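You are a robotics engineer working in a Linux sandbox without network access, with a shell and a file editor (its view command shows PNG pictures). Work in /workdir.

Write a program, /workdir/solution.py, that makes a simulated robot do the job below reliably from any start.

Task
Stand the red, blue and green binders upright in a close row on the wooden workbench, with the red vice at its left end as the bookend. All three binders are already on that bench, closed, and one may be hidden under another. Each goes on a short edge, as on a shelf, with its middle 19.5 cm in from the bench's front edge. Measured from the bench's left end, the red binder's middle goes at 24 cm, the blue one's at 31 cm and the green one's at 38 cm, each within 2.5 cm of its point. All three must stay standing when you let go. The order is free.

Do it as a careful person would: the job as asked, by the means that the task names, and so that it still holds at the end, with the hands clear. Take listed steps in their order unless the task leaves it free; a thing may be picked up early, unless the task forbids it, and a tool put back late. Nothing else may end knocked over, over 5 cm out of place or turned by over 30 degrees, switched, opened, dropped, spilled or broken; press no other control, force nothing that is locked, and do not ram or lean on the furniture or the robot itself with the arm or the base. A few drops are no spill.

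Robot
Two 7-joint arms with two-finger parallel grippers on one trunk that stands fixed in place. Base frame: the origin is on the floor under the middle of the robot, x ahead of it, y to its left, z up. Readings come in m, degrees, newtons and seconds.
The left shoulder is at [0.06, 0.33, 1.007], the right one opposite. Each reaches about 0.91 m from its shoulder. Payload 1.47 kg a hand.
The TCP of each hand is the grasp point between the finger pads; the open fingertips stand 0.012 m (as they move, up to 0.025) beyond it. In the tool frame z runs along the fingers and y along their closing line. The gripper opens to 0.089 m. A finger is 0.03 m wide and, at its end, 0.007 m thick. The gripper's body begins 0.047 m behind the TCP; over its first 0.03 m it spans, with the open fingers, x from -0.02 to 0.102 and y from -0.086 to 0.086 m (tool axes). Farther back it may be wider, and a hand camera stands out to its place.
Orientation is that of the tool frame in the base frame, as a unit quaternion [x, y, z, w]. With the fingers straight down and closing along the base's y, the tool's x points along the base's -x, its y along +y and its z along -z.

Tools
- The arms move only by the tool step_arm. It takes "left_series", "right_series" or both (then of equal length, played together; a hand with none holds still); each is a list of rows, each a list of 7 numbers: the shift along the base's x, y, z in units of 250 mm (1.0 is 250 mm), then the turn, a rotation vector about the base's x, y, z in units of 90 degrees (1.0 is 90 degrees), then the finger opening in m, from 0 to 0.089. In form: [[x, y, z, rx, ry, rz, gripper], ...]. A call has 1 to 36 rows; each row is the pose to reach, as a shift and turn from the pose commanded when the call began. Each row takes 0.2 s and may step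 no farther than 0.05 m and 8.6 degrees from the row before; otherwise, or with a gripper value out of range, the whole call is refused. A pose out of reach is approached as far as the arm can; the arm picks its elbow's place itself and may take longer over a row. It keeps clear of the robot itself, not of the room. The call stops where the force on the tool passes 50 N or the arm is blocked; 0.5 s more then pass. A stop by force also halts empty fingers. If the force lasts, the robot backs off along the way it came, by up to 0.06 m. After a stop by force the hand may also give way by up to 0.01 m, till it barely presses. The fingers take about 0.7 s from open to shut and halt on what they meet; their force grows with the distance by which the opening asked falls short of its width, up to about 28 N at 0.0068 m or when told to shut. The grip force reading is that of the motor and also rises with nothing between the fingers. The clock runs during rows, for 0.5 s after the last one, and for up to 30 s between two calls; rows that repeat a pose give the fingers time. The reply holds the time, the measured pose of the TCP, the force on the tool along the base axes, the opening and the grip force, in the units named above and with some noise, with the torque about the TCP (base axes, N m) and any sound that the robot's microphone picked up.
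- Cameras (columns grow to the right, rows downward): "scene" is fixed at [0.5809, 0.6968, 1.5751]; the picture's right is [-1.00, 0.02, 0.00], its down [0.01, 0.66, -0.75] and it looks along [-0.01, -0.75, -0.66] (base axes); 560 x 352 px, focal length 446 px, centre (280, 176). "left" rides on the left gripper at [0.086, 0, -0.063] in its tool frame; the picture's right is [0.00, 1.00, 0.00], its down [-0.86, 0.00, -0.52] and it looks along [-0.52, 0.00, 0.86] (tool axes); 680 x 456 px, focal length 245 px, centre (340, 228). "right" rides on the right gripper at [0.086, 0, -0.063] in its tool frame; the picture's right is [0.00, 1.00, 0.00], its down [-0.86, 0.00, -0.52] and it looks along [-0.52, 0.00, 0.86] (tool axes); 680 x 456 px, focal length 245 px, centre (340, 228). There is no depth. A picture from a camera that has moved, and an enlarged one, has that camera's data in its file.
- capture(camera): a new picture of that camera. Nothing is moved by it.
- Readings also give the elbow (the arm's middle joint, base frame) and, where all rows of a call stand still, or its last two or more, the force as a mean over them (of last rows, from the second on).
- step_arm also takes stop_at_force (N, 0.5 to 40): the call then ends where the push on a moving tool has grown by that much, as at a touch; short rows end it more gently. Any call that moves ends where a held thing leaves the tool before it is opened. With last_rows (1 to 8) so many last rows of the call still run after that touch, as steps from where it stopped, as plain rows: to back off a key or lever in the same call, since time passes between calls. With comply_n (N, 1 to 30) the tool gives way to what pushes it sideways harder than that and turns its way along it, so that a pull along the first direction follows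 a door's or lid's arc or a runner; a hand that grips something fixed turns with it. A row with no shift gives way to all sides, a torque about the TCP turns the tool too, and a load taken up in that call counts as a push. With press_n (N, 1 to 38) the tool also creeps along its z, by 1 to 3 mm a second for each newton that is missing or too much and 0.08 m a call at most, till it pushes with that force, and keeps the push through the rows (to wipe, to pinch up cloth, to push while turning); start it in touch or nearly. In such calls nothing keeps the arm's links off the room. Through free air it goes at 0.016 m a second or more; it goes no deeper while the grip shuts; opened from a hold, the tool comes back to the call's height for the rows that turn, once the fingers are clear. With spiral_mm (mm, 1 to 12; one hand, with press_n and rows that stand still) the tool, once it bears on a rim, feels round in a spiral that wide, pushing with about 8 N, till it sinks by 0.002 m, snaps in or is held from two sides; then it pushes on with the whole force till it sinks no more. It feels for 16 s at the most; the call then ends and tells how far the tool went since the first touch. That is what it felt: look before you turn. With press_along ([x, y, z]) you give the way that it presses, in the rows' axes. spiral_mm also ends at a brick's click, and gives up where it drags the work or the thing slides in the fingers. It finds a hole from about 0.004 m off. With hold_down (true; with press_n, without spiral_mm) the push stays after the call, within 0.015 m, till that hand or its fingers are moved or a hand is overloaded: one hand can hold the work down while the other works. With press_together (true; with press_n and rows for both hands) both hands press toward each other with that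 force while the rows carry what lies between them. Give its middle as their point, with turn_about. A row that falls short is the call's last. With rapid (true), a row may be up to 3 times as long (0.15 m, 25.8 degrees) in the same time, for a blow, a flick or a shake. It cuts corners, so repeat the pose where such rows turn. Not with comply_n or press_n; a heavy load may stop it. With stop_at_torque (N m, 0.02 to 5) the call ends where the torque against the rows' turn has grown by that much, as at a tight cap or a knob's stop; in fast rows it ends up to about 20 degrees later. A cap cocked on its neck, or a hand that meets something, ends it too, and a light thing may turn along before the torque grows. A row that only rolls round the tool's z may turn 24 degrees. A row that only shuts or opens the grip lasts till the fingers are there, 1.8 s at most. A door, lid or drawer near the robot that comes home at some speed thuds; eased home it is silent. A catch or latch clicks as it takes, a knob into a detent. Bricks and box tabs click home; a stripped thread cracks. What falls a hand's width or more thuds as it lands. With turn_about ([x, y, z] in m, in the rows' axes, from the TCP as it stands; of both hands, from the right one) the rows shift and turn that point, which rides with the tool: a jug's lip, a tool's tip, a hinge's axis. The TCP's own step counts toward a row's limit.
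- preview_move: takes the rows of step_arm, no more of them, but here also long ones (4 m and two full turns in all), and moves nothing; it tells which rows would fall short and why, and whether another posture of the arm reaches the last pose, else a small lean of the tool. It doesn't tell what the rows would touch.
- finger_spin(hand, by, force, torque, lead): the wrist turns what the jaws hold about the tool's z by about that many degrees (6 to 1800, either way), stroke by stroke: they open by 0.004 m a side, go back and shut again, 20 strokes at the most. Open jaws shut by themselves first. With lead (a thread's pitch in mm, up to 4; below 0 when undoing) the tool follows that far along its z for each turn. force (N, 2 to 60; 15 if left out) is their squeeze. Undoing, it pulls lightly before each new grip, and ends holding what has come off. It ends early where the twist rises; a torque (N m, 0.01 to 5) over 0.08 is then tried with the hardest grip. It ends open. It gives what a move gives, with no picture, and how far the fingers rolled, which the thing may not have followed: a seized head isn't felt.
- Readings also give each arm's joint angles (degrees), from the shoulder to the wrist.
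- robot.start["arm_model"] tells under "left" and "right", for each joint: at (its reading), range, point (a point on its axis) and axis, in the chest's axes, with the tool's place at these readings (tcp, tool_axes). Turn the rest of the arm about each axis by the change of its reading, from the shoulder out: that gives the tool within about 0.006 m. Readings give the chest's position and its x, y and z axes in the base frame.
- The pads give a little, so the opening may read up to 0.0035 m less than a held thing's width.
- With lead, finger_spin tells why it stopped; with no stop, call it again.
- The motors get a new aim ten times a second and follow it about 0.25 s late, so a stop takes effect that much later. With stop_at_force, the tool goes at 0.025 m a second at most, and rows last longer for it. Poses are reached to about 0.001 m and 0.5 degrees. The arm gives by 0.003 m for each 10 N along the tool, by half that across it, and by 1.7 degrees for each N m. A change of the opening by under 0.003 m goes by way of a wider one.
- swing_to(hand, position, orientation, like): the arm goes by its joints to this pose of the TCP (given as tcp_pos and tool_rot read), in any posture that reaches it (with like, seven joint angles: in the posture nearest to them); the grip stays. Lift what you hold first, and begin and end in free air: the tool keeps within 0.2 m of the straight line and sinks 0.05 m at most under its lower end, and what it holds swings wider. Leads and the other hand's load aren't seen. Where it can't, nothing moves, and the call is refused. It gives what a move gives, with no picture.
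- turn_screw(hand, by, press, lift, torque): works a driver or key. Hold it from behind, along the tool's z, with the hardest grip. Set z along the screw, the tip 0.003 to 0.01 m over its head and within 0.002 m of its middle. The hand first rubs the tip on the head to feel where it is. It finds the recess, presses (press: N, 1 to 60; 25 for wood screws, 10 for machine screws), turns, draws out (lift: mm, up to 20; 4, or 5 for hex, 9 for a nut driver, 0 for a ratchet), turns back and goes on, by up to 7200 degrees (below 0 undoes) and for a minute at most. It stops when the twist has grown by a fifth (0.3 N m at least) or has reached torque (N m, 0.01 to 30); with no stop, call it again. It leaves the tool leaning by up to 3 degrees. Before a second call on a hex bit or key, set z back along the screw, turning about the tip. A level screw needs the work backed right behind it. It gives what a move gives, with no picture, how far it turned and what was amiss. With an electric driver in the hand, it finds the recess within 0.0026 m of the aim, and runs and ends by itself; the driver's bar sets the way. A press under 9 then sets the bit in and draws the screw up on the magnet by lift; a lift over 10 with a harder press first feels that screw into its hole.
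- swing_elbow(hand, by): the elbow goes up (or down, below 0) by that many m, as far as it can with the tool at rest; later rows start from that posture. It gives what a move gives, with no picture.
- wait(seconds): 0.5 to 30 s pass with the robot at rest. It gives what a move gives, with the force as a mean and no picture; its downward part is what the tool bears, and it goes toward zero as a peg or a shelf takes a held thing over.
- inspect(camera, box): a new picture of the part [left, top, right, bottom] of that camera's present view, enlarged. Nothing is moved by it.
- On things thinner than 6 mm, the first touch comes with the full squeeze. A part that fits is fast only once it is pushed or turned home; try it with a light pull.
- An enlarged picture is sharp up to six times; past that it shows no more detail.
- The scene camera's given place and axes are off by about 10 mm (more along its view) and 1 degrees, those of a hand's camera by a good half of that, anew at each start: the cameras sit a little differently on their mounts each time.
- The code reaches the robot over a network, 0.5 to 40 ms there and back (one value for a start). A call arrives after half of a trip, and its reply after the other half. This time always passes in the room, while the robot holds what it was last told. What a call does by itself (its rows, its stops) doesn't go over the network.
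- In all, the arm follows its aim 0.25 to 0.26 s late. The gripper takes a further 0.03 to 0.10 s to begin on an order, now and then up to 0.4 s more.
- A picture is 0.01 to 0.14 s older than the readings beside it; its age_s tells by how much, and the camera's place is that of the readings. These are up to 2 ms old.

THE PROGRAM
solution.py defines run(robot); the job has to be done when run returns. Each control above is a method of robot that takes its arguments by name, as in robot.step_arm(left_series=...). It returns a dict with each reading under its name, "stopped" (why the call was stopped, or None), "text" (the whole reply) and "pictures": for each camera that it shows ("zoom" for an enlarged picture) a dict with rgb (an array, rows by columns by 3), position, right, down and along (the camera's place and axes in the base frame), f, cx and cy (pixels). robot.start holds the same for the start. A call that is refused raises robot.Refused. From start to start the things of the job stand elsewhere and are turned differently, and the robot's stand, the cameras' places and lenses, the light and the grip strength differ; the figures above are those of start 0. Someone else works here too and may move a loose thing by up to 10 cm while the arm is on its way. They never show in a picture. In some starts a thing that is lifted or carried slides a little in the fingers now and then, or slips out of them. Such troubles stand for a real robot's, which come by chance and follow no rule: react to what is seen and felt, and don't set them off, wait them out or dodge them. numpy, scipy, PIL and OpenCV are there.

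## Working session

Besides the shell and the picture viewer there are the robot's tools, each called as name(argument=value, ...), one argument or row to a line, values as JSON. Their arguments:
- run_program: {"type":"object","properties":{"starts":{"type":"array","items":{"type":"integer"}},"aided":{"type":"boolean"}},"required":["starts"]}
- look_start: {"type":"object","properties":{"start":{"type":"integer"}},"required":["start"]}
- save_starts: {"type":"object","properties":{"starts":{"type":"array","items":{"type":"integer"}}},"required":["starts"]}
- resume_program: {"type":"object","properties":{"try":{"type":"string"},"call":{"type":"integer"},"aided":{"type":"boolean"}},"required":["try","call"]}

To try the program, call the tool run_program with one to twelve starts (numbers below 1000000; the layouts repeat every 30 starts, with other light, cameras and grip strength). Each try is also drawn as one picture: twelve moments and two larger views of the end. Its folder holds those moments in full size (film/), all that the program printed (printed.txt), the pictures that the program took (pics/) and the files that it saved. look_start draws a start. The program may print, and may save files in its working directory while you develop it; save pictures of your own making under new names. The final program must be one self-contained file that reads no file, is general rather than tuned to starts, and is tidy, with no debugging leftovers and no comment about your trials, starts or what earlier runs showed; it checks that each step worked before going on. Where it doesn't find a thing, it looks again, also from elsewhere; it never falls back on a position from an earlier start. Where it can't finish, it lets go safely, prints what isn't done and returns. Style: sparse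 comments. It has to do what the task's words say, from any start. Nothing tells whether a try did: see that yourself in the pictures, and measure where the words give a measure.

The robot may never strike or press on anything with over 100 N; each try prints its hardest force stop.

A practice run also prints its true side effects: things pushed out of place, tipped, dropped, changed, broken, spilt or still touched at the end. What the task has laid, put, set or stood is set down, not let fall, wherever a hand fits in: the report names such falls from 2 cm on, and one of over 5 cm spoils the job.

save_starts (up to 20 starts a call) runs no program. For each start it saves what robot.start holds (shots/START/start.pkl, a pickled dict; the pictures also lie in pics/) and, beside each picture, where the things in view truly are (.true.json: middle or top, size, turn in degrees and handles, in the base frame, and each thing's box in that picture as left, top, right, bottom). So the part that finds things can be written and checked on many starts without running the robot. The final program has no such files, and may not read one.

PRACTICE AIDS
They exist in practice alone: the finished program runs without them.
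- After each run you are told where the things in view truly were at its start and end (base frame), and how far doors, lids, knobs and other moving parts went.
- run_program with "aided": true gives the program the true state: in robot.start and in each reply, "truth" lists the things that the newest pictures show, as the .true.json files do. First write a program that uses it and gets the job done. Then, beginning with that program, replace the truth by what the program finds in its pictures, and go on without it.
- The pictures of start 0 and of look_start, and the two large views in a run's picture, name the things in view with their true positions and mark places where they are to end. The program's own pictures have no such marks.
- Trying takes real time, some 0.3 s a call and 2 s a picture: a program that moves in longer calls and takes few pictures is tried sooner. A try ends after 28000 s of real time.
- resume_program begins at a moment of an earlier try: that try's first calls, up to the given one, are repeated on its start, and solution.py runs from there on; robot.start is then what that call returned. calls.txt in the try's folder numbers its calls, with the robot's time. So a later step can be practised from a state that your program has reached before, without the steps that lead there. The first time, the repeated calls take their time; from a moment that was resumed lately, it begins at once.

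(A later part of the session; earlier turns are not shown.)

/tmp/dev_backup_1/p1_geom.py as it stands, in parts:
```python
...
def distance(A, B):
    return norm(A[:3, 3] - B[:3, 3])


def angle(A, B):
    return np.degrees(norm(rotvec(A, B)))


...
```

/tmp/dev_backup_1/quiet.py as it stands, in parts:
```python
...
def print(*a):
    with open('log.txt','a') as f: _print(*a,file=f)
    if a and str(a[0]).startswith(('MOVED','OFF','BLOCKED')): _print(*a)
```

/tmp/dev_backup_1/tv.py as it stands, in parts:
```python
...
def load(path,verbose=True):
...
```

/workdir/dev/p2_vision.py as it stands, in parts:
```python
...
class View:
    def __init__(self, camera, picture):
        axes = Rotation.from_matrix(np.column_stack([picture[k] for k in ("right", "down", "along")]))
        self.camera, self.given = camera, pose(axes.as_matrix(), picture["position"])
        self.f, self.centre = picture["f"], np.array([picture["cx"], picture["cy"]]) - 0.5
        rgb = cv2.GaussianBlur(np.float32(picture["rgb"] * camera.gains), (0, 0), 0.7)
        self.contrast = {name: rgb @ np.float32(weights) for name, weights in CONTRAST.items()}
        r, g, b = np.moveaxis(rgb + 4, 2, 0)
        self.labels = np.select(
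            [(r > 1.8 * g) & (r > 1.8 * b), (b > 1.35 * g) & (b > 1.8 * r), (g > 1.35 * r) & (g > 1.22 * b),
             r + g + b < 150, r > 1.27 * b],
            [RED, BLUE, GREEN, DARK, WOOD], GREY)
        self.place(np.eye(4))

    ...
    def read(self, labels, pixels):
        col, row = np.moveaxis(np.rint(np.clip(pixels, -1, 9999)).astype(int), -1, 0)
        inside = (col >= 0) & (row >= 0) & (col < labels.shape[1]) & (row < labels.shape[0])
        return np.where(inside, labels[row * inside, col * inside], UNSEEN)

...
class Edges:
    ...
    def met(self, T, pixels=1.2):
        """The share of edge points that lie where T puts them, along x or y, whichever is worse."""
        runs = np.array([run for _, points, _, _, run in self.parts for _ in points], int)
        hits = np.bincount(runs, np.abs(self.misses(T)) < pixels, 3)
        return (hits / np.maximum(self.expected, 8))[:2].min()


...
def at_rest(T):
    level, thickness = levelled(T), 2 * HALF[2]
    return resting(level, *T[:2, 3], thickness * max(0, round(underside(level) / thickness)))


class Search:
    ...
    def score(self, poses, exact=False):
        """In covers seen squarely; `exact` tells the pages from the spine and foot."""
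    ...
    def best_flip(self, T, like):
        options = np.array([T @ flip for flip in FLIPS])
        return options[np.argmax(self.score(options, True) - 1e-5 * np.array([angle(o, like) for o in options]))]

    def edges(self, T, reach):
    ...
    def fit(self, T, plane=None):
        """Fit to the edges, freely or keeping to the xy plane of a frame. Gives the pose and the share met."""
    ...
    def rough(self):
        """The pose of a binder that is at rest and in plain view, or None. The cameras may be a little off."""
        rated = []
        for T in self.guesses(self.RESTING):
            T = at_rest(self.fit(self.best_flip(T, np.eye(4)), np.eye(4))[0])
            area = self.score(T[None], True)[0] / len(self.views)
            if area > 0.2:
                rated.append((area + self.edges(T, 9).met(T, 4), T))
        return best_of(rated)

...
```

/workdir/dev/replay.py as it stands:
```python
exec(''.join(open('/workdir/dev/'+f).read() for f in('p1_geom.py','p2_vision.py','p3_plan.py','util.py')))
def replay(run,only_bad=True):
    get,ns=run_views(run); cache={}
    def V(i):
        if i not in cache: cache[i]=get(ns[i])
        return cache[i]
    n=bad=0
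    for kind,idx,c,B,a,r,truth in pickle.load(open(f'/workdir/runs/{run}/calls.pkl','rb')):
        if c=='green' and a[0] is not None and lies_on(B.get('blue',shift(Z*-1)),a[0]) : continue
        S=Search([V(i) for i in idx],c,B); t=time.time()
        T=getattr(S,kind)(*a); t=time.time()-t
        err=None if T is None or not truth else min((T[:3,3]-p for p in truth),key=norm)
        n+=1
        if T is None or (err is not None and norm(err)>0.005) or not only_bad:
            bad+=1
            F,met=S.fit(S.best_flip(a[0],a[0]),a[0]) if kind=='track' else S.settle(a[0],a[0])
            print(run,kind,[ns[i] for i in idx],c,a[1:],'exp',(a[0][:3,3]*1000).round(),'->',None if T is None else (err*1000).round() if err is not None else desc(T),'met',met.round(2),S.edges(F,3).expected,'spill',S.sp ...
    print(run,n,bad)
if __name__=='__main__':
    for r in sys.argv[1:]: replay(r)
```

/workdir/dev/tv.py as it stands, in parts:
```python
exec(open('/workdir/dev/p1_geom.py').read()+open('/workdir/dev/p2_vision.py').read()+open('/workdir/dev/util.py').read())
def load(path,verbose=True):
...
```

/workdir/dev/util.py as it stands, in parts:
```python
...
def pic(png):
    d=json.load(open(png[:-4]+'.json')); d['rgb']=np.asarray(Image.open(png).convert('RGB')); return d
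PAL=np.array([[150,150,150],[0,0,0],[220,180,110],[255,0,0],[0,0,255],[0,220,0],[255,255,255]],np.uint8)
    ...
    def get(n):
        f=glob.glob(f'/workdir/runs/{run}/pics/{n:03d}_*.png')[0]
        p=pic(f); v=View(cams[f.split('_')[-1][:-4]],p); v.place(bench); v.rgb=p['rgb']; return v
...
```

View /tmp/a.png

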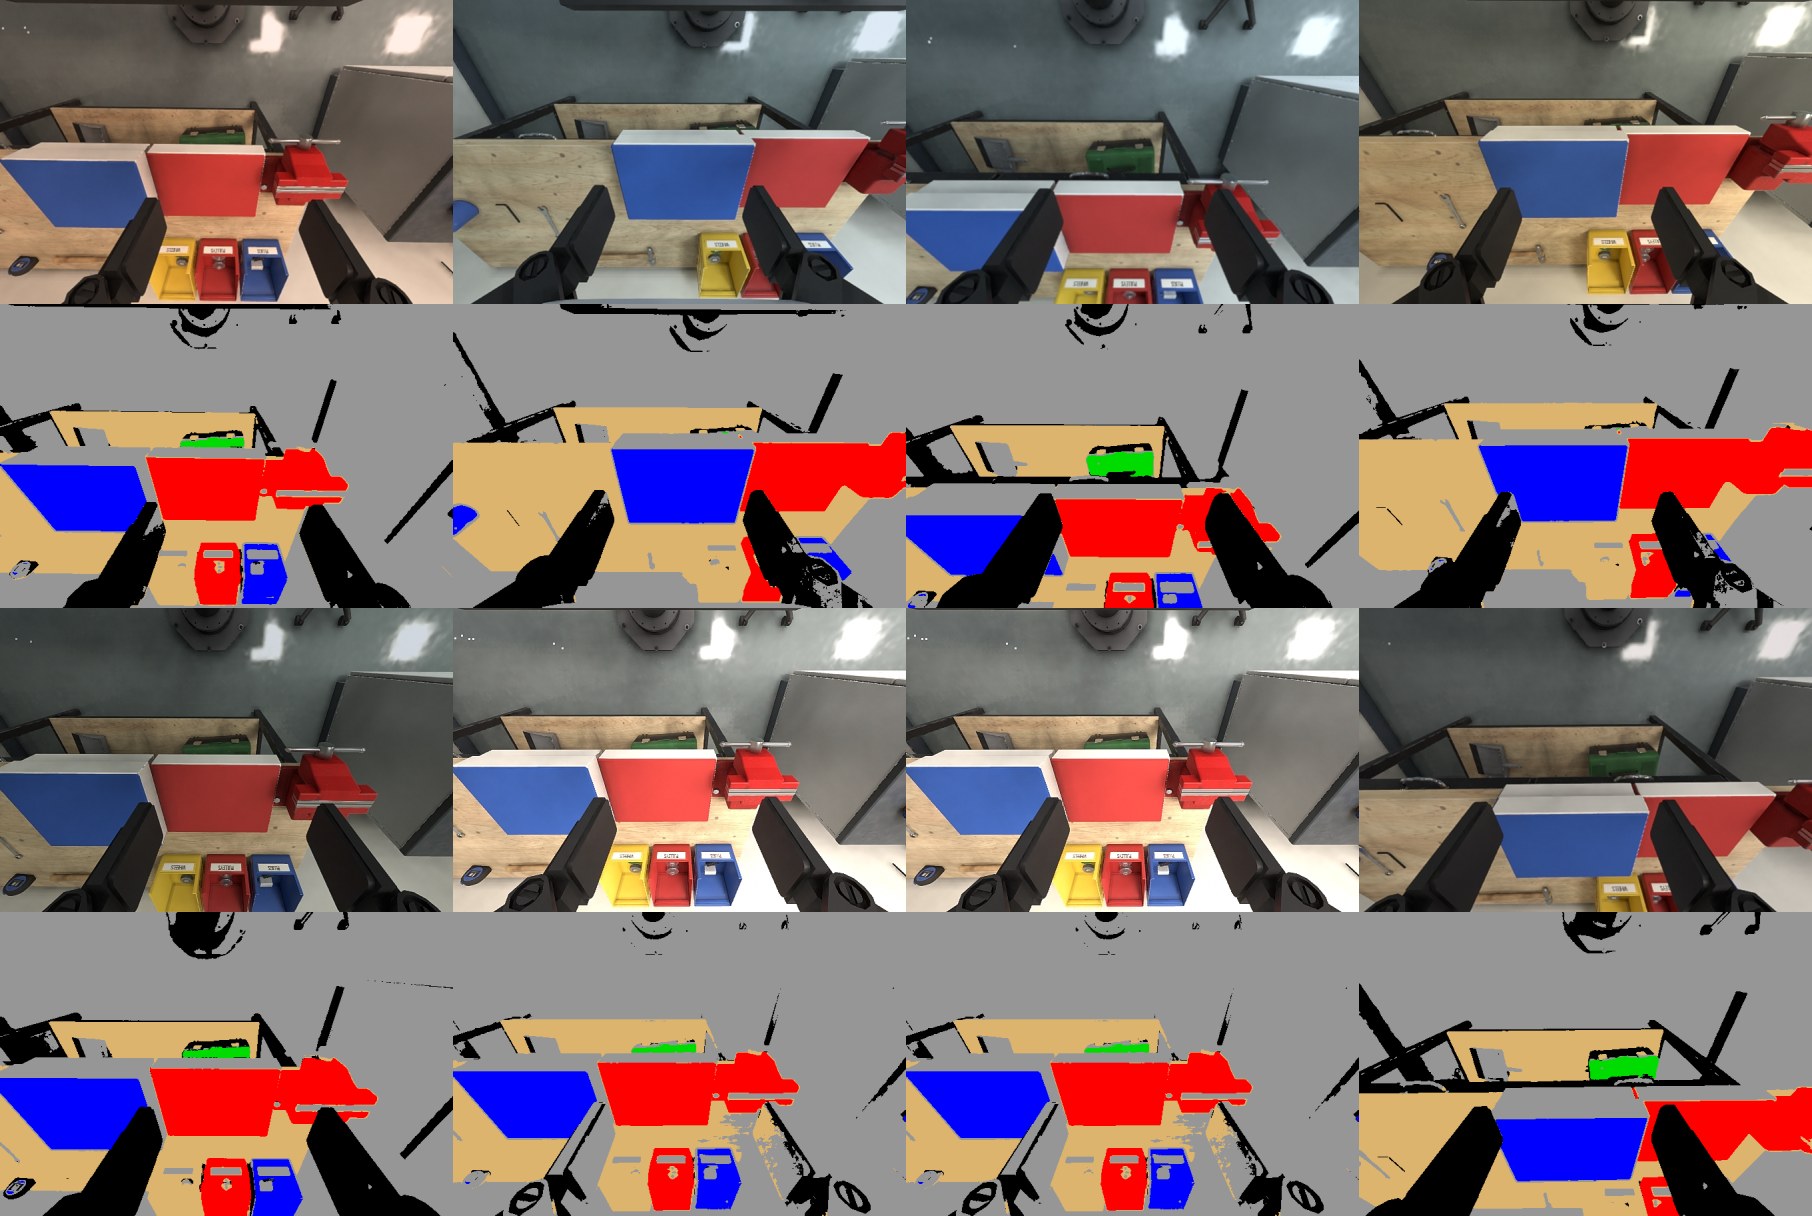

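```bash
cd /workdir; python3 - <<'E'
def rep(a,b):
    global s
    assert s.count(a)==1,(a,s.count(a)); s=s.replace(a,b)
p='dev/p2_vision.py'; s=open(p).read()
rep("""            T = at_rest(self.fit(self.best_flip(T, np.eye(4)), np.eye(4))[0])
            area = self.score(T[None], True)[0] / len(self.views)
            if area > 0.2:
                rated.append((area + self.edges(T, 9).met(T, 4), T))
""","""            T = self.best_flip(T, np.eye(4))
            if self.score(T[None], True)[0] > 0.2 * len(self.views):
                T = at_rest(self.fit(T, np.eye(4))[0])
                rated.append((self.score(T[None], True)[0] / len(self.views) + self.edges(T, 9).met(T, 4), T))
""")
open(p,'w').write(s)
p='dev/util.py'; s=open(p).read()
rep("d['rgb']=np.asarray(Image.open(png).convert('RGB')); return d","d['rgb']=degrade(np.asarray(Image.open(png).convert('RGB'))); return d")
s='''import os
def degrade(rgb):
    k=os.environ.get('DEG')
    if not k: return rgb
    x=rgb.astype(np.float32); r=np.random.default_rng(1)
    if 'dark' in k: x=x*0.55+r.normal(size=x.shape)*3
    if 'bright' in k: x=x*1.4
    if 'blur' in k: x=cv2.GaussianBlur(x,(0,0),1.3)
    if 'noise' in k: x=x+r.normal(size=x.shape)*9
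    if 'warm' in k: x=x*(1.25,1,0.82)
    if 'cold' in k: x=x*(0.8,1,1.25)
    if 'magenta' in k: x=x*(1.12,0.88,1.12)
    return np.uint8(np.clip(x,0,255))
'''+s
open(p,'w').write(s)
E
cat > /tmp/j.sh <<'E'
cd /workdir; export OMP_NUM_THREADS=1 DEG=$1
{ echo "#### $1"; python3 dev/tv2.py 015_start1 015_start4 | cut -c1-150; python3 dev/replay.py 015_start4 015_start1| cut -c1-150; } > /tmp/deg_$1 2>&1
E
time (printf "%s\n" dark bright blur noise warm cold magenta darkblurnoise | xargs -P2 -n1 bash /tmp/j.sh); cat /tmp/deg_*
```

```text
#### blur
015_start1 [1.06 1.01] [1.05 1.  ] rough [14.   5.7] fine ([1.5, -1.9], -0.24) rim 0.81 ('r', 0.84) ('b', 0.83) 28.4 [0.92 0.53] [1.07 1.07] [] 
015_start4 [0.92 1.09] [1.01 1.06] rough [ 8.4 -9.7] fine ([-0.8, 0.3], 0.12) rim 0.81 ('r', 0.9) ('b', 0.82) 30.0 [0.88 0.86] [1.36 0.61] [] 
015_start4 track [83] blue () exp [ 197. -310.  147.] -> None met 0.38 [28.  5.  0.] spill False 0.9
015_start4 locate [96] blue (False,) exp [ 195. -308.  145.] -> None met 0.12 [29. 16.  0.] spill False 0.1
015_start4 locate [115, 116] blue (True,) exp [ 195. -308.  145.] -> None met 0.13 [57. 15.  0.] spill False 3.4
015_start4 41 3
015_start1 track [85] blue () exp [ 193. -309.  147.] -> None met 0.25 [28.  5.  0.] spill False 0.6
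015_start1 locate [99] blue (False,) exp [ 194. -312.  145.] -> None met 0.25 [29.  5.  0.] spill False 0.1
015_start1 track [109] green () exp [ 194. -379.  147.] -> None met 0.25 [29.  5.  0.] spill False 0.4
015_start1 locate [118, 119] blue (True,) exp [ 194. -312.  145.] -> None met 0.25 [56.  6.  0.] spill False 3.7
015_start1 38 4
#### bright
015_start1 [1.04 1.02] [1.05 1.  ] rough [ -0.1 -14.7] fine None rim 0.0 ('r', 0.0) ('b', 0.85) 29.0 [0.48 0.48] [1.09 1.03] [] {'red': array([-0.126,
015_start4 [0.91 1.1 ] [1.01 1.06] rough [-18.  -24.4] fine None rim 0.0 ('r', 0.24) ('b', 0.8) 33.0 [0.5  0.36] [0.86 0.58] [] {'red': array([-0.103,
015_start4 track [83] blue () exp [ 197. -310.  147.] -> None met 0.38 [29.  5.  0.] spill False 0.5
015_start4 41 1
015_start1 track [109] green () exp [ 194. -379.  147.] -> None met 0.25 [28.  5.  0.] spill False 0.5
015_start1 38 1
#### cold
015_start1 [1.32 0.81] [1.32 0.8 ] rough [23.2 16.3] fine ([0.3, -1.1], -0.16) rim 0.8 ('r', 0.84) ('b', 0.82) 28.4 [0.94 0.63] [1.1  1.09] [] 
015_start4 [1.14 0.88] [1.25 0.85] rough [ 8.4 -9.7] fine ([-1.2, -0.9], 0.09) rim 0.81 ('r', 0.87) ('b', 0.94) 31.8 [0.93 0.86] [1.39 0.86] [] 
015_start4 41 0
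015_start1 track [109] green () exp [ 194. -379.  147.] -> None met 0.25 [28.  5.  0.] spill False 0.8
015_start1 38 1
#### dark
015_start1 [1.07 1.  ] [1.06 0.99] rough [23.1 11.3] fine ([1.6, -2.3], -0.22) rim 0.77 ('r', 0.87) ('b', 0.84) 30.6 [0.95 0.57] [1.1  1.09] [] 
015_start4 [0.93 1.09] [1.02 1.05] rough [-24.5  -4.4] fine ([-0.9, -0.7], 0.07) rim 0.78 ('r', 0.86) ('b', 0.92) 32.1 [0.85 0.84] [1.39 1.36] [] 
015_start4 locate [96] blue (False,) exp [ 195. -308.  145.] -> None met 0.41 [29. 22.  0.] spill False 0.2
015_start4 track [107] green () exp [ 195. -382.  147.] -> None met 0.5 [29. 10.  0.] spill False 0.4
015_start4 locate [115, 116] blue (True,) exp [ 195. -308.  145.] -> None met 0.33 [57. 18.  0.] spill False 4.1
015_start4 41 3
015_start1 track [85] blue () exp [ 193. -309.  147.] -> None met 0.5 [29.  5.  0.] spill False 0.8
015_start1 locate [99] blue (False,) exp [ 194. -312.  145.] -> None met 0.38 [29.  7.  0.] spill False 0.3
015_start1 track [109] green () exp [ 194. -379.  147.] -> None met 0.25 [28.  5.  0.] spill False 0.7
015_start1 38 3
#### darkblurnoise
015_start1 [1.06 1.  ] [1.05 0.99] rough [5. 5.] fine ([4.4, -1.8], -0.36) rim 0.42 ('r', 0.74) ('b', 0.84) 34.1 [0.9  0.72] [1.01 0.96] [] 
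015_start4 [0.92 1.08] [1.01 1.05] rough [ 8.5 -4.7] fine ([-3.0, 0.7], 0.18) rim 0.43 ('r', 0.82) ('b', 0.79) 33.7 [0.89 0.58] [1.36 1.34] [] 
015_start4 locate [27] blue (False,) exp [  60. -605.   75.] -> [ 1. -7.  0.] met 0.93 [56. 72.  0.] spill False 0.1
015_start4 locate [41] blue (False,) exp [  19. -605.   75.] -> [ 0. -6.  0.] met 0.9 [56. 72.  0.] spill False 0.1
015_start4 locate [66] blue (False,) exp [  17. -605.   75.] -> [ 1. -5.  0.] met 0.83 [56. 72.  0.] spill False 0.2
015_start4 track [69] blue () exp [  20. -604.   75.] -> [ 1. -5. -0.] met 0.75 [56. 72.  0.] spill False 0.1
015_start4 track [83] blue () exp [ 197. -310.  147.] -> None met 0.25 [28.  5.  0.] spill False 0.4
015_start4 locate [91, 92] blue (True,) exp [ 197. -310.  147.] -> [1. 8. 0.] met 0.51 [84. 72.  0.] spill False 0.3
015_start4 locate [96] blue (False,) exp [ 195. -308.  145.] -> None met 0.2 [29. 16.  0.] spill False 0.1
015_start4 track [107] green () exp [ 195. -382.  147.] -> None met 0.33 [29. 17.  0.] spill False 0.4
015_start4 locate [115, 116] blue (True,) exp [ 195. -308.  145.] -> None met 0.2 [57.  8.  0.] spill False 3.3
015_start4 locate [115, 116, 119] blue (True,) exp [ 195. -308.  145.] -> None met 0.36 [85. 60.  0.] spill False 5.6
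015_start4 locate [115, 116, 119, 123] blue (True,) exp [ 195. -308.  145.] -> None met 0.26 [114.  67.   0.] spill False 7.6
015_start4 41 11
015_start1 track [85] blue () exp [ 193. -309.  147.] -> None met 0.25 [28.  5.  0.] spill False 0.4
015_start1 locate [94, 95] blue (True,) exp [ 193. -309.  147.] -> [3. 6. 0.] met 0.42 [84. 72.  0.] spill False 5.1
015_start1 locate [99] blue (False,) exp [ 194. -312.  145.] -> None met 0.25 [29.  4.  0.] spill False 0.1
015_start1 track [109] green () exp [ 194. -379.  147.] -> None met 0.25 [29.  5.  0.] spill False 0.4
015_start1 locate [118, 119] green (True,) exp [ 194. -379.  147.] -> [1. 5. 0.] met 0.56 [84. 74.  0.] spill False 0.3
015_start1 locate [118, 119] blue (True,) exp [ 194. -312.  145.] -> None met 0.25 [56.  6.  0.] spill False 3.4
015_start1 locate [118, 119, 121] blue (True,) exp [ 194. -312.  145.] -> None met 0.29 [84. 51.  0.] spill False 5.7
015_start1 38 7
#### magenta
015_start1 [0.84 0.79] [0.83 0.78] rough [ 21.8 -13.7] fine ([0.9, -3.1], -0.18) rim 0.38 ('r', 0.88) ('b', 0.83) 30.8 [0.75 0.4 ] [1.11 1.09] [] 
015_start4 [0.73 0.87] [0.8  0.83] rough [17.  -4.5] fine ([-1.2, -2.0], 0.1) rim 0.8 ('r', 0.88) ('b', 0.94) 27.7 [0.86 0.84] [1.39 0.86] [] 
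015_start4 41 0
015_start1 track [85] blue () exp [ 193. -309.  147.] -> None met 0.5 [29.  5.  0.] spill False 0.5
015_start1 track [109] green () exp [ 194. -379.  147.] -> None met 0.25 [28.  5.  0.] spill False 0.8
015_start1 38 2
#### noise
015_start1 [1.06 1.01] [1.05 0.99] rough [22.3 11.3] fine ([1.4, -2.6], -0.2) rim 0.63 ('r', 0.87) ('b', 0.84) 29.1 [0.8  0.47] [1.09 1.09] [] 
015_start4 [0.92 1.09] [1.01 1.05] rough [ 8.4 -9.7] fine ([-1.2, -0.9], 0.11) rim 0.68 ('r', 0.86) ('b', 0.92) 30.0 [0.89 0.88] [1.39 0.85] [] 
015_start4 locate [96] blue (False,) exp [ 195. -308.  145.] -> None met 0.48 [29. 22.  0.] spill False 0.1
015_start4 track [107] green () exp [ 195. -382.  147.] -> None met 0.5 [29. 10.  0.] spill False 0.6
015_start4 locate [115, 116] blue (True,) exp [ 195. -308.  145.] -> None met 0.39 [57. 18.  0.] spill False 3.9
015_start4 41 3
015_start1 locate [99] blue (False,) exp [ 194. -312.  145.] -> None met 0.38 [29.  7.  0.] spill False 0.2
015_start1 track [109] green () exp [ 194. -379.  147.] -> None met 0.25 [28.  5.  0.] spill False 0.4
015_start1 38 2
#### warm
015_start1 [0.85 1.23] [0.85 1.2 ] rough [ 20.  -18.7] fine None rim 0.03 ('b', 0.86) 20.9 [] [1.09 1.09] [] {'blue': array([ 0.05 , -0.443,  0.075])}
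015_start4 [0.74 1.33] [0.81 1.28] rough [16.5 15.5] fine None rim 0.06 ('r', 0.98) ('b', 0.93) 35.4 [0.87 0.44] [1.36 0.85] [] {'red': array([ 0.058,
015_start4 track [83] blue () exp [ 197. -310.  147.] -> None met 0.38 [29.  5.  0.] spill False 0.7
015_start4 41 1
015_start1 track [85] blue () exp [ 193. -309.  147.] -> None met 0.5 [29.  5.  0.] spill False 0.5
015_start1 track [109] green () exp [ 194. -379.  147.] -> None met 0.25 [28.  5.  0.] spill False 0.4
015_start1 38 2
real	7m9.769s
user	10m34.005s
sys	0m14.281s
```

```bash
cd /workdir; python3 - <<'E'
def rep(a,b):
    global s
    assert s.count(a)==1,(a,s.count(a)); s=s.replace(a,b)
p='dev/p2_vision.py'; s=open(p).read()
rep("""        rgb = cv2.GaussianBlur(np.float32(picture["rgb"] * camera.gains), (0, 0), 0.7)
""","""        raw = cv2.GaussianBlur(np.float32(picture["rgb"]), (0, 0), 0.7)
        rgb, clipped = raw * np.float32(camera.gains), raw > 245
""")
rep("""        self.labels = np.select(""","""        wood = np.where(clipped[..., 0], g > 1.08 * b, r > 1.27 * b) & ~clipped[..., 2]
        self.labels = np.select(""")
rep("r + g + b < 150, r > 1.27 * b],","r + g + b < 150, wood],")
open(p,'w').write(s)
E
printf "%s\n" bright warm | xargs -P2 -n1 bash /tmp/j.sh; cat /tmp/deg_bright /tmp/deg_warm
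```

```text
#### bright
015_start1 [1.04 1.02] [1.05 1.  ] rough [-11.1  -3. ] fine None rim 0.07 ('b', 0.87) 20.9 [] [1.09 1.03] [] {'blue': array([ 0.037, -0.408,  0.075])}
015_start4 [0.91 1.1 ] [1.01 1.06] rough [ 8.4 -9.7] fine ([0.2, -3.6], 0.09) rim 0.55 ('r', 0.88) ('b', 0.88) 31.0 [0.93 0.8 ] [1.38 1.32] [] 
015_start4 track [83] blue () exp [ 197. -310.  147.] -> None met 0.38 [29.  5.  0.] spill False 0.4
015_start4 41 1
015_start1 track [109] green () exp [ 194. -379.  147.] -> None met 0.25 [28.  5.  0.] spill False 0.5
015_start1 38 1
#### warm
015_start1 [0.85 1.23] [0.85 1.2 ] rough [23.2 16.3] fine ([2.7, -3.5], -0.29) rim 0.67 ('r', 0.86) ('b', 0.85) 25.6 [0.95 0.54] [1.09 1.08] [] 
015_start4 [0.74 1.33] [0.81 1.28] rough [17.  -4.5] fine ([-0.2, -1.8], 0.07) rim 0.67 ('r', 0.88) ('b', 0.88) 27.7 [0.87 0.86] [0.86 0.71] [] 
015_start4 track [83] blue () exp [ 197. -310.  147.] -> None met 0.38 [29.  5.  0.] spill False 0.4
015_start4 41 1
015_start1 track [85] blue () exp [ 193. -309.  147.] -> None met 0.5 [29.  5.  0.] spill False 0.4
015_start1 track [109] green () exp [ 194. -379.  147.] -> None met 0.25 [28.  5.  0.] spill False 0.5
015_start1 38 2
```

save_starts(
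  starts=[1020,1021,1022,1023,1024,1025,1026,1027,1028,1029,1030,1031,1032,1033,1034,1035,1036,1037,1038,1039],
)

```text
shots/1020: start.pkl, pics/000_scene.true.json, pics/000_right.true.json, pics/000_left.true.json
shots/1021: start.pkl, pics/000_scene.true.json, pics/000_right.true.json, pics/000_left.true.json
shots/1022: start.pkl, pics/000_scene.true.json, pics/000_right.true.json, pics/000_left.true.json
shots/1023: start.pkl, pics/000_scene.true.json, pics/000_right.true.json, pics/000_left.true.json
shots/1024: start.pkl, pics/000_scene.true.json, pics/000_right.true.json, pics/000_left.true.json
shots/1025: start.pkl, pics/000_scene.true.json, pics/000_right.true.json, pics/000_left.true.json
shots/1026: start.pkl, pics/000_scene.true.json, pics/000_right.true.json, pics/000_left.true.json
shots/1027: start.pkl, pics/000_scene.true.json, pics/000_right.true.json, pics/000_left.true.json
shots/1028: start.pkl, pics/000_scene.true.json, pics/000_right.true.json, pics/000_left.true.json
shots/1029: start.pkl, pics/000_scene.true.json, pics/000_right.true.json, pics/000_left.true.json
shots/1030: start.pkl, pics/000_scene.true.json, pics/000_right.true.json, pics/000_left.true.json
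shots/1031: start.pkl, pics/000_scene.true.json, pics/000_right.true.json, pics/000_left.true.json
shots/1032: start.pkl, pics/000_scene.true.json, pics/000_right.true.json, pics/000_left.true.json
shots/1033: start.pkl, pics/000_scene.true.json, pics/000_right.true.json, pics/000_left.true.json
shots/1034: start.pkl, pics/000_scene.true.json, pics/000_right.true.json, pics/000_left.true.json
shots/1035: start.pkl, pics/000_scene.true.json, pics/000_right.true.json, pics/000_left.true.json
shots/1036: start.pkl, pics/000_scene.true.json, pics/000_right.true.json, pics/000_left.true.json
shots/1037: start.pkl, pics/000_scene.true.json, pics/000_right.true.json, pics/000_left.true.json
shots/1038: start.pkl, pics/000_scene.true.json, pics/000_right.true.json, pics/000_left.true.json
shots/1039: start.pkl, pics/000_scene.true.json, pics/000_right.true.json, pics/000_left.true.json
```

save_starts(
  starts=[1040,1041,1042,1043,1044,1045,1046,1047,1048,1049,1050,1051,1052,1053,1054,1055,1056,1057,1058,233],
)

```text
shots/1040: start.pkl, pics/000_scene.true.json, pics/000_right.true.json, pics/000_left.true.json
shots/1041: start.pkl, pics/000_scene.true.json, pics/000_right.true.json, pics/000_left.true.json
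shots/1042: start.pkl, pics/000_scene.true.json, pics/000_right.true.json, pics/000_left.true.json
shots/1043: start.pkl, pics/000_scene.true.json, pics/000_right.true.json, pics/000_left.true.json
shots/1044: start.pkl, pics/000_scene.true.json, pics/000_right.true.json, pics/000_left.true.json
shots/1045: start.pkl, pics/000_scene.true.json, pics/000_right.true.json, pics/000_left.true.json
shots/1046: start.pkl, pics/000_scene.true.json, pics/000_right.true.json, pics/000_left.true.json
shots/1047: start.pkl, pics/000_scene.true.json, pics/000_right.true.json, pics/000_left.true.json
shots/1048: start.pkl, pics/000_scene.true.json, pics/000_right.true.json, pics/000_left.true.json
shots/1049: start.pkl, pics/000_scene.true.json, pics/000_right.true.json, pics/000_left.true.json
shots/1050: start.pkl, pics/000_scene.true.json, pics/000_right.true.json, pics/000_left.true.json
shots/1051: start.pkl, pics/000_scene.true.json, pics/000_right.true.json, pics/000_left.true.json
shots/1052: start.pkl, pics/000_scene.true.json, pics/000_right.true.json, pics/000_left.true.json
shots/1053: start.pkl, pics/000_scene.true.json, pics/000_right.true.json, pics/000_left.true.json
shots/1054: start.pkl, pics/000_scene.true.json, pics/000_right.true.json, pics/000_left.true.json
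shots/1055: start.pkl, pics/000_scene.true.json, pics/000_right.true.json, pics/000_left.true.json
shots/1056: start.pkl, pics/000_scene.true.json, pics/000_right.true.json, pics/000_left.true.json
shots/1057: start.pkl, pics/000_scene.true.json, pics/000_right.true.json, pics/000_left.true.json
shots/1058: start.pkl, pics/000_scene.true.json, pics/000_right.true.json, pics/000_left.true.json
shots/233: start.pkl, pics/000_scene.true.json, pics/000_right.true.json, pics/000_left.true.json
```

```bash
cd /workdir; python3 dev/v5.py | cut -c1-200
```

```text
200 [0.9277 0.9851 1.0356 1.0887 1.3431] [0.9094 0.9851 1.0356 1.0887 1.0997] [ 78.156   88.9742 103.7701 127.8055 135.1881] [ 1.4502  3.7705 10.1714 17.8303 22.8729]
('shots/4', 'left', array([0.9277, 1.    , 1.0887]), array([86.9779, 73.4396, 69.1575]), np.float64(102.38634115927073), np.float64(13.00989572404285))
('shots/233', 'left', array([1.3431, 1.    , 0.9094]), array([21.3039, 31.8264, 43.6693]), np.float64(96.9126838235294), np.float64(5.537767333932489))
('shots/233', 'left', array([1.3431, 1.    , 0.9094]), array([21.3039, 31.8264, 43.6693]), np.float64(96.9126838235294), np.float64(5.537767333932489))
('shots/22', 'right', array([1.0151, 1.    , 1.0997]), array([63.1593, 56.4061, 45.5118]), np.float64(106.70350662194703), np.float64(13.939103356440874))
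('shots/1019', 'left', array([1.0565, 1.    , 1.046 ]), array([33.4786, 36.7775, 46.5461]), np.float64(78.15595867733059), np.float64(11.442764603311693))
('shots/1025', 'left', array([1.0672, 1.    , 1.0253]), array([ 66.9089,  85.0732, 127.6886]), np.float64(135.18806974544205), np.float64(6.0638550473206445))
('shots/13', 'left', array([1.0151, 1.    , 1.0253]), array([82.4921, 76.325 , 76.55  ]), np.float64(134.68356230650156), np.float64(22.872945484883715))
('shots/20', 'right', array([1.0356, 1.    , 1.0151]), array([32.6736, 31.3621, 31.1664]), np.float64(88.14307060543516), np.float64(1.4502083346261854))
```

View /tmp/a.png

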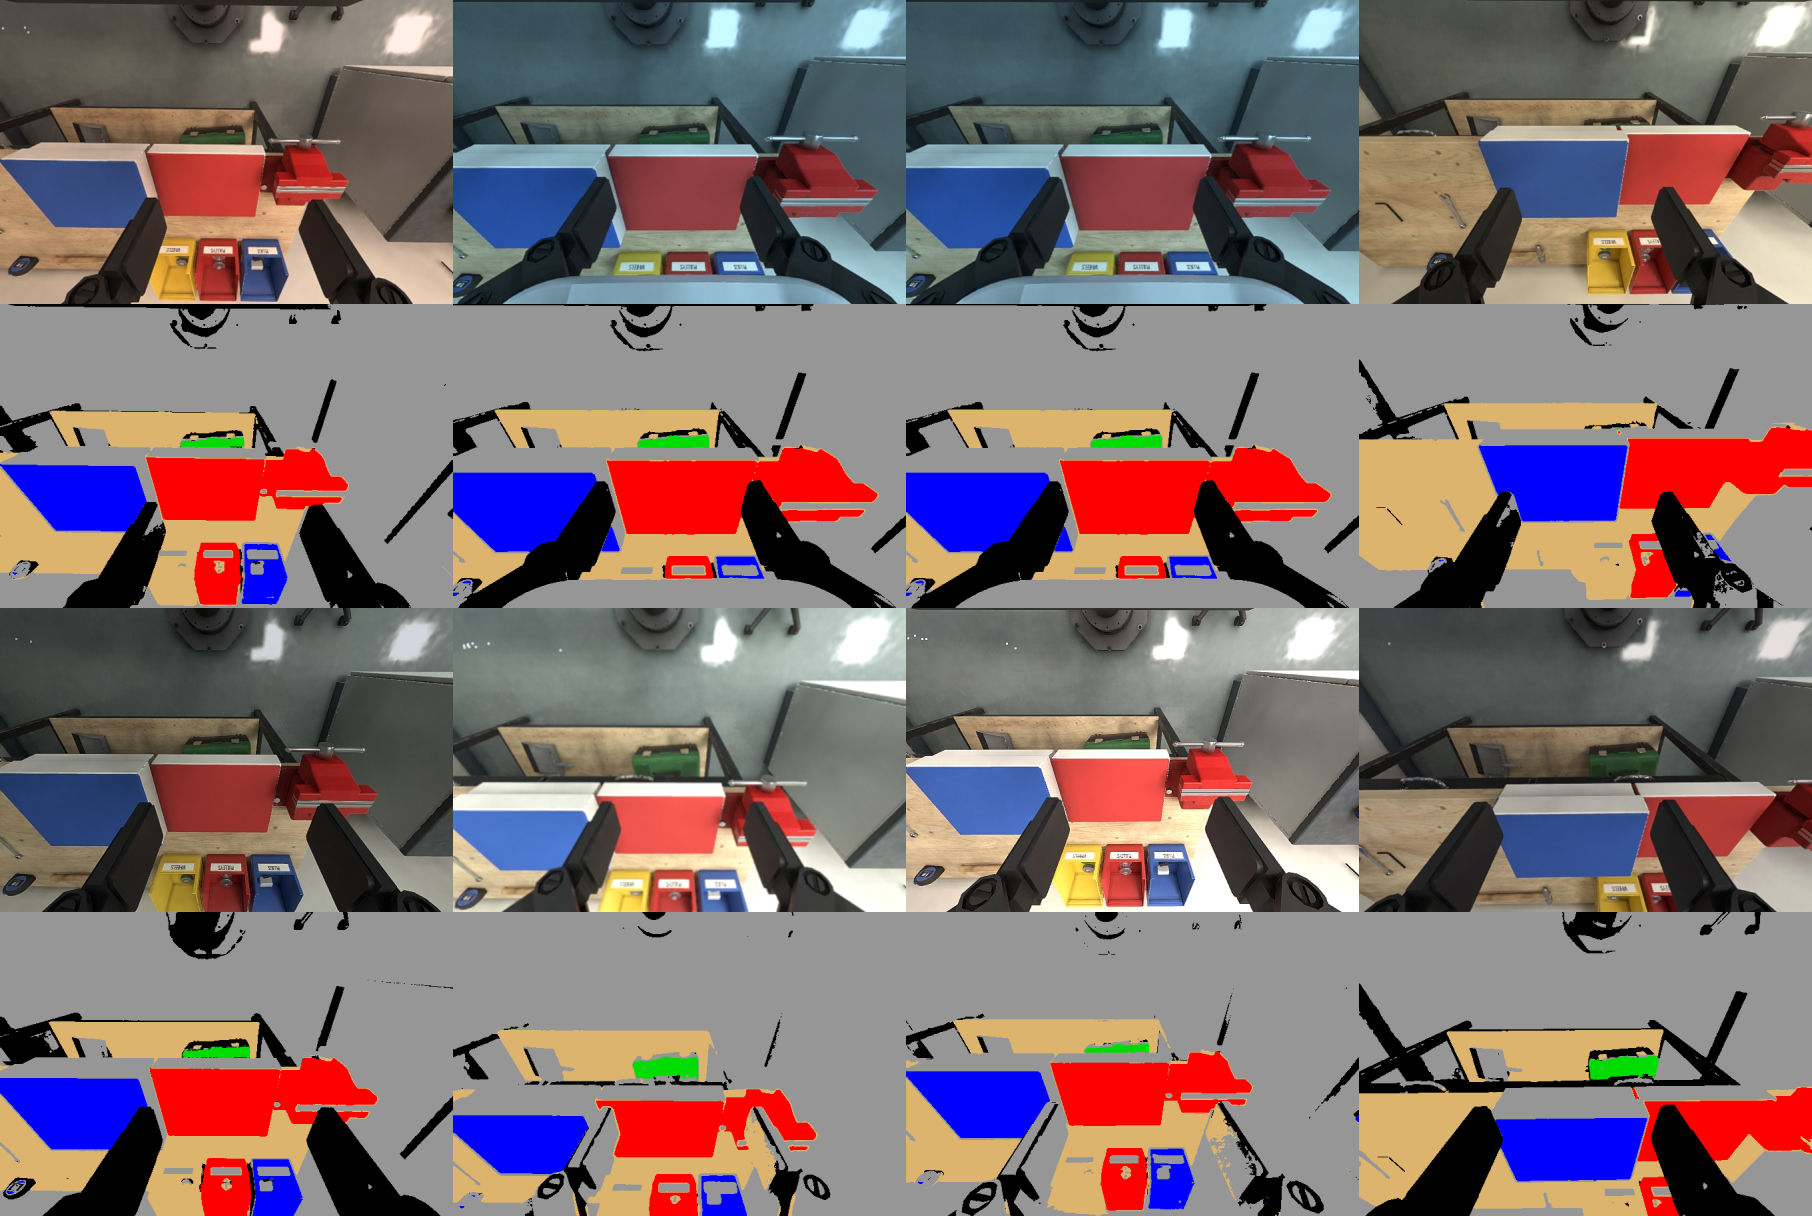

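```bash
cd /workdir; python3 - <<'E'
import glob,pickle,numpy as np
exec(''.join(open('/workdir/dev/'+f).read() for f in('p1_geom.py','p2_vision.py')))
for r in sorted(glob.glob('runs/017_*/calls.pkl')):
    out=[]
    for kind,idx,c,B,a,res,truth in pickle.load(open(r,'rb')):
        if kind=='track': out.append(c[0]+('-' if res is None else f"{distance(res,a[0])*1000:.0f}/{angle(res,a[0]):.0f}"))
    print(r[5:17],*out)
E
sed -n '/PLAN (.Carry., .blue/,/PLAN (.Carry., .green/p' runs/017_start201/log.txt | sed 's/np.float64//; s/  */ /g; s/\[ /[/g' | cut -c1-150
```

```text
017_start142 r1/0 r2/0 r1/1 r1/1 b0/0 b3/0 b3/0 b2/1 b2/1 b- g1/0 g1/1 g0/1 g1/2
017_start157 r1/1 r1/1 r1/1 r2/1 b1/0 b2/0 b1/0 b3/2 b2/1 b- g3/0 g1/0 g1/0 g-
017_start169 r1/0 r1/1 r0/1 r0/1 b1/0 b4/1 b2/1 b2/0 b0/0 b3/1 g1/0 g- g- g4/1
017_start184 r2/0 r2/0 r2/0 r2/0 b0/0 b2/0 b1/0 b1/1 b1/1 b- g2/0 g3/1 g3/1 g-
017_start201 r1/0 r1/2 r1/2 r1/2 b2/0 b3/1 b3/1 b2/2 b1/0 b- g3/0 g1/0 g3/0 g-
017_start216 r3/0 r3/1 r2/1 r4/0 b1/0 b4/2 b4/2 b4/3 b1/1 b- g4/0 g4/2 g- g-
017_start248 r1/0 r2/0 r2/1 r1/1 b1/1 b5/0 b4/1 b3/2 b3/1 b3/1 g1/0 g5/1 g3/1 g3/1
PLAN ('Carry', 'blue', 'right', (0.07, -15), 0.089, (-0.094)) 0.2
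56 step_ r 113.9 [-138 -524 73] [-14 0 -90] F [-0.2, -0.4, 0.6] w 0.0887 q [59 4 5 146 -100 85 60] 
REFRESH 1 0.2 red [194 -239 145] [1 0 90] | blue [15 -609 75] [0 0 0] | green [69 -616 25] [0 0 0] 
58 step_ r 117.2 [-81 -539 76] [-15 0 -90] F [1.0, -0.3, -0.5] w 0.0887 q [54 6 0 143 -108 79 60] 
59 step_ r 119.5 [-81 -538 76] [-15 0 -90] F [0.8, -0.2, -0.1] w 0.0504 q [54 6 0 142 -108 79 60] 
TRACK blue exp [14 -608 76] [0 0 0] got [15 -609 76] [0 0 0] ('', (0.86)) 0.1
61 step_ r 125.8 [29 -608 335] [-1 40 -1] F [0.4, 1.1, -7.4] w 0.0504 q [56 -12 -29 105 -38 43 43] 
TRACK blue exp [85 -609 232] [-1 25 89] got [86 -609 235] [-1 26 89] ('', (0.94)) 0.1
63 step_ r 130.7 [68 -401 286] [1 40 0] F [0.1, 0.3, -7.3] w 0.0504 q [61 19 -27 79 -28 46 51] 
TRACK blue exp [124 -400 183] [0 25 90] got [125 -400 185] [0 26 90] ('', (0.9)) 0.1
65 step_ r 133.9 [-45 -398 219] [0 14 0] F [-1.4, 1.2, -2.6] w 0.0504 q [80 1 -28 117 -94 50 114] 
TRACK blue exp [50 -398 150] [0 -1 90] got [48 -398 149] [0 2 90] ('', (0.92)) 0.1
67 step_ r 136.3 [-44 -311 215] [-1 15 0] F [1.0, -0.5, -2.1] w 0.0504 q [83 16 -29 100 -82 50 109] 
TRACK blue exp [50 -312 145] [-1 0 90] got [50 -312 147] [-1 0 90] ('', (0.87)) 0.1
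69 step_ r 139.6 [101 -310 216] [0 16 0] F [-0.8, -1.7, -5.3] w 0.0504 q [64 35 -28 76 -70 34 97] 
TRACK blue exp [194 -309 145] [0 1 90] got None 0.3
71 step_ r 141.7 [101 -310 215] [0 16 0] F [-0.6, -0.2, -4.3] w 0.0504 q [64 35 -28 76 -71 33 98] stopped in row 6 (right hand): the force on the tool
72 step_ r 143.2 [101 -310 215] [1 16 1] F [-0.6, -1.5, 1.3] w 0.0583 q [63 35 -28 76 -71 33 98] 
73 step_ r 145.1 [44 -311 232] [1 16 1] F [0.2, -0.2, 0.7] w 0.0591 q [71 26 -29 86 -76 38 101] 
74 step_ r 148.9 [-81 -450 418] [1 16 1] F [0.2, -0.1, 0.5] w 0.0591 q [83 -16 -25 106 -79 60 82] 
75 swing r 151.4 [-77 -836 437] [27 45 37] F [-0.5, 0.4, 0.9] w 0.0591 q [24 -26 -30 95 12 70 1] 
76 step_ r 152.8 [-77 -836 437] [27 45 37] F [0.8, -0.2, -0.6] w 0.089 q [24 -26 -30 95 12 70 1] 
REFRESH 2 0.4 red [195 -237 145] [1 0 90] | blue [193 -309 145] [0 0 90] | green [70 -616 25] [0 0 0] 
79 swing r 157.1 [-87 -616 420] [0 0 -90] F [0.4, -0.3, 0.1] w 0.089 q [-37 -47 35 115 -137 -15 73] 
80 preview right_series every row is in reach
PLAN ('Carry', 'green', 'right', (0, 0), 0.089, (-0.097)) 0.1
```

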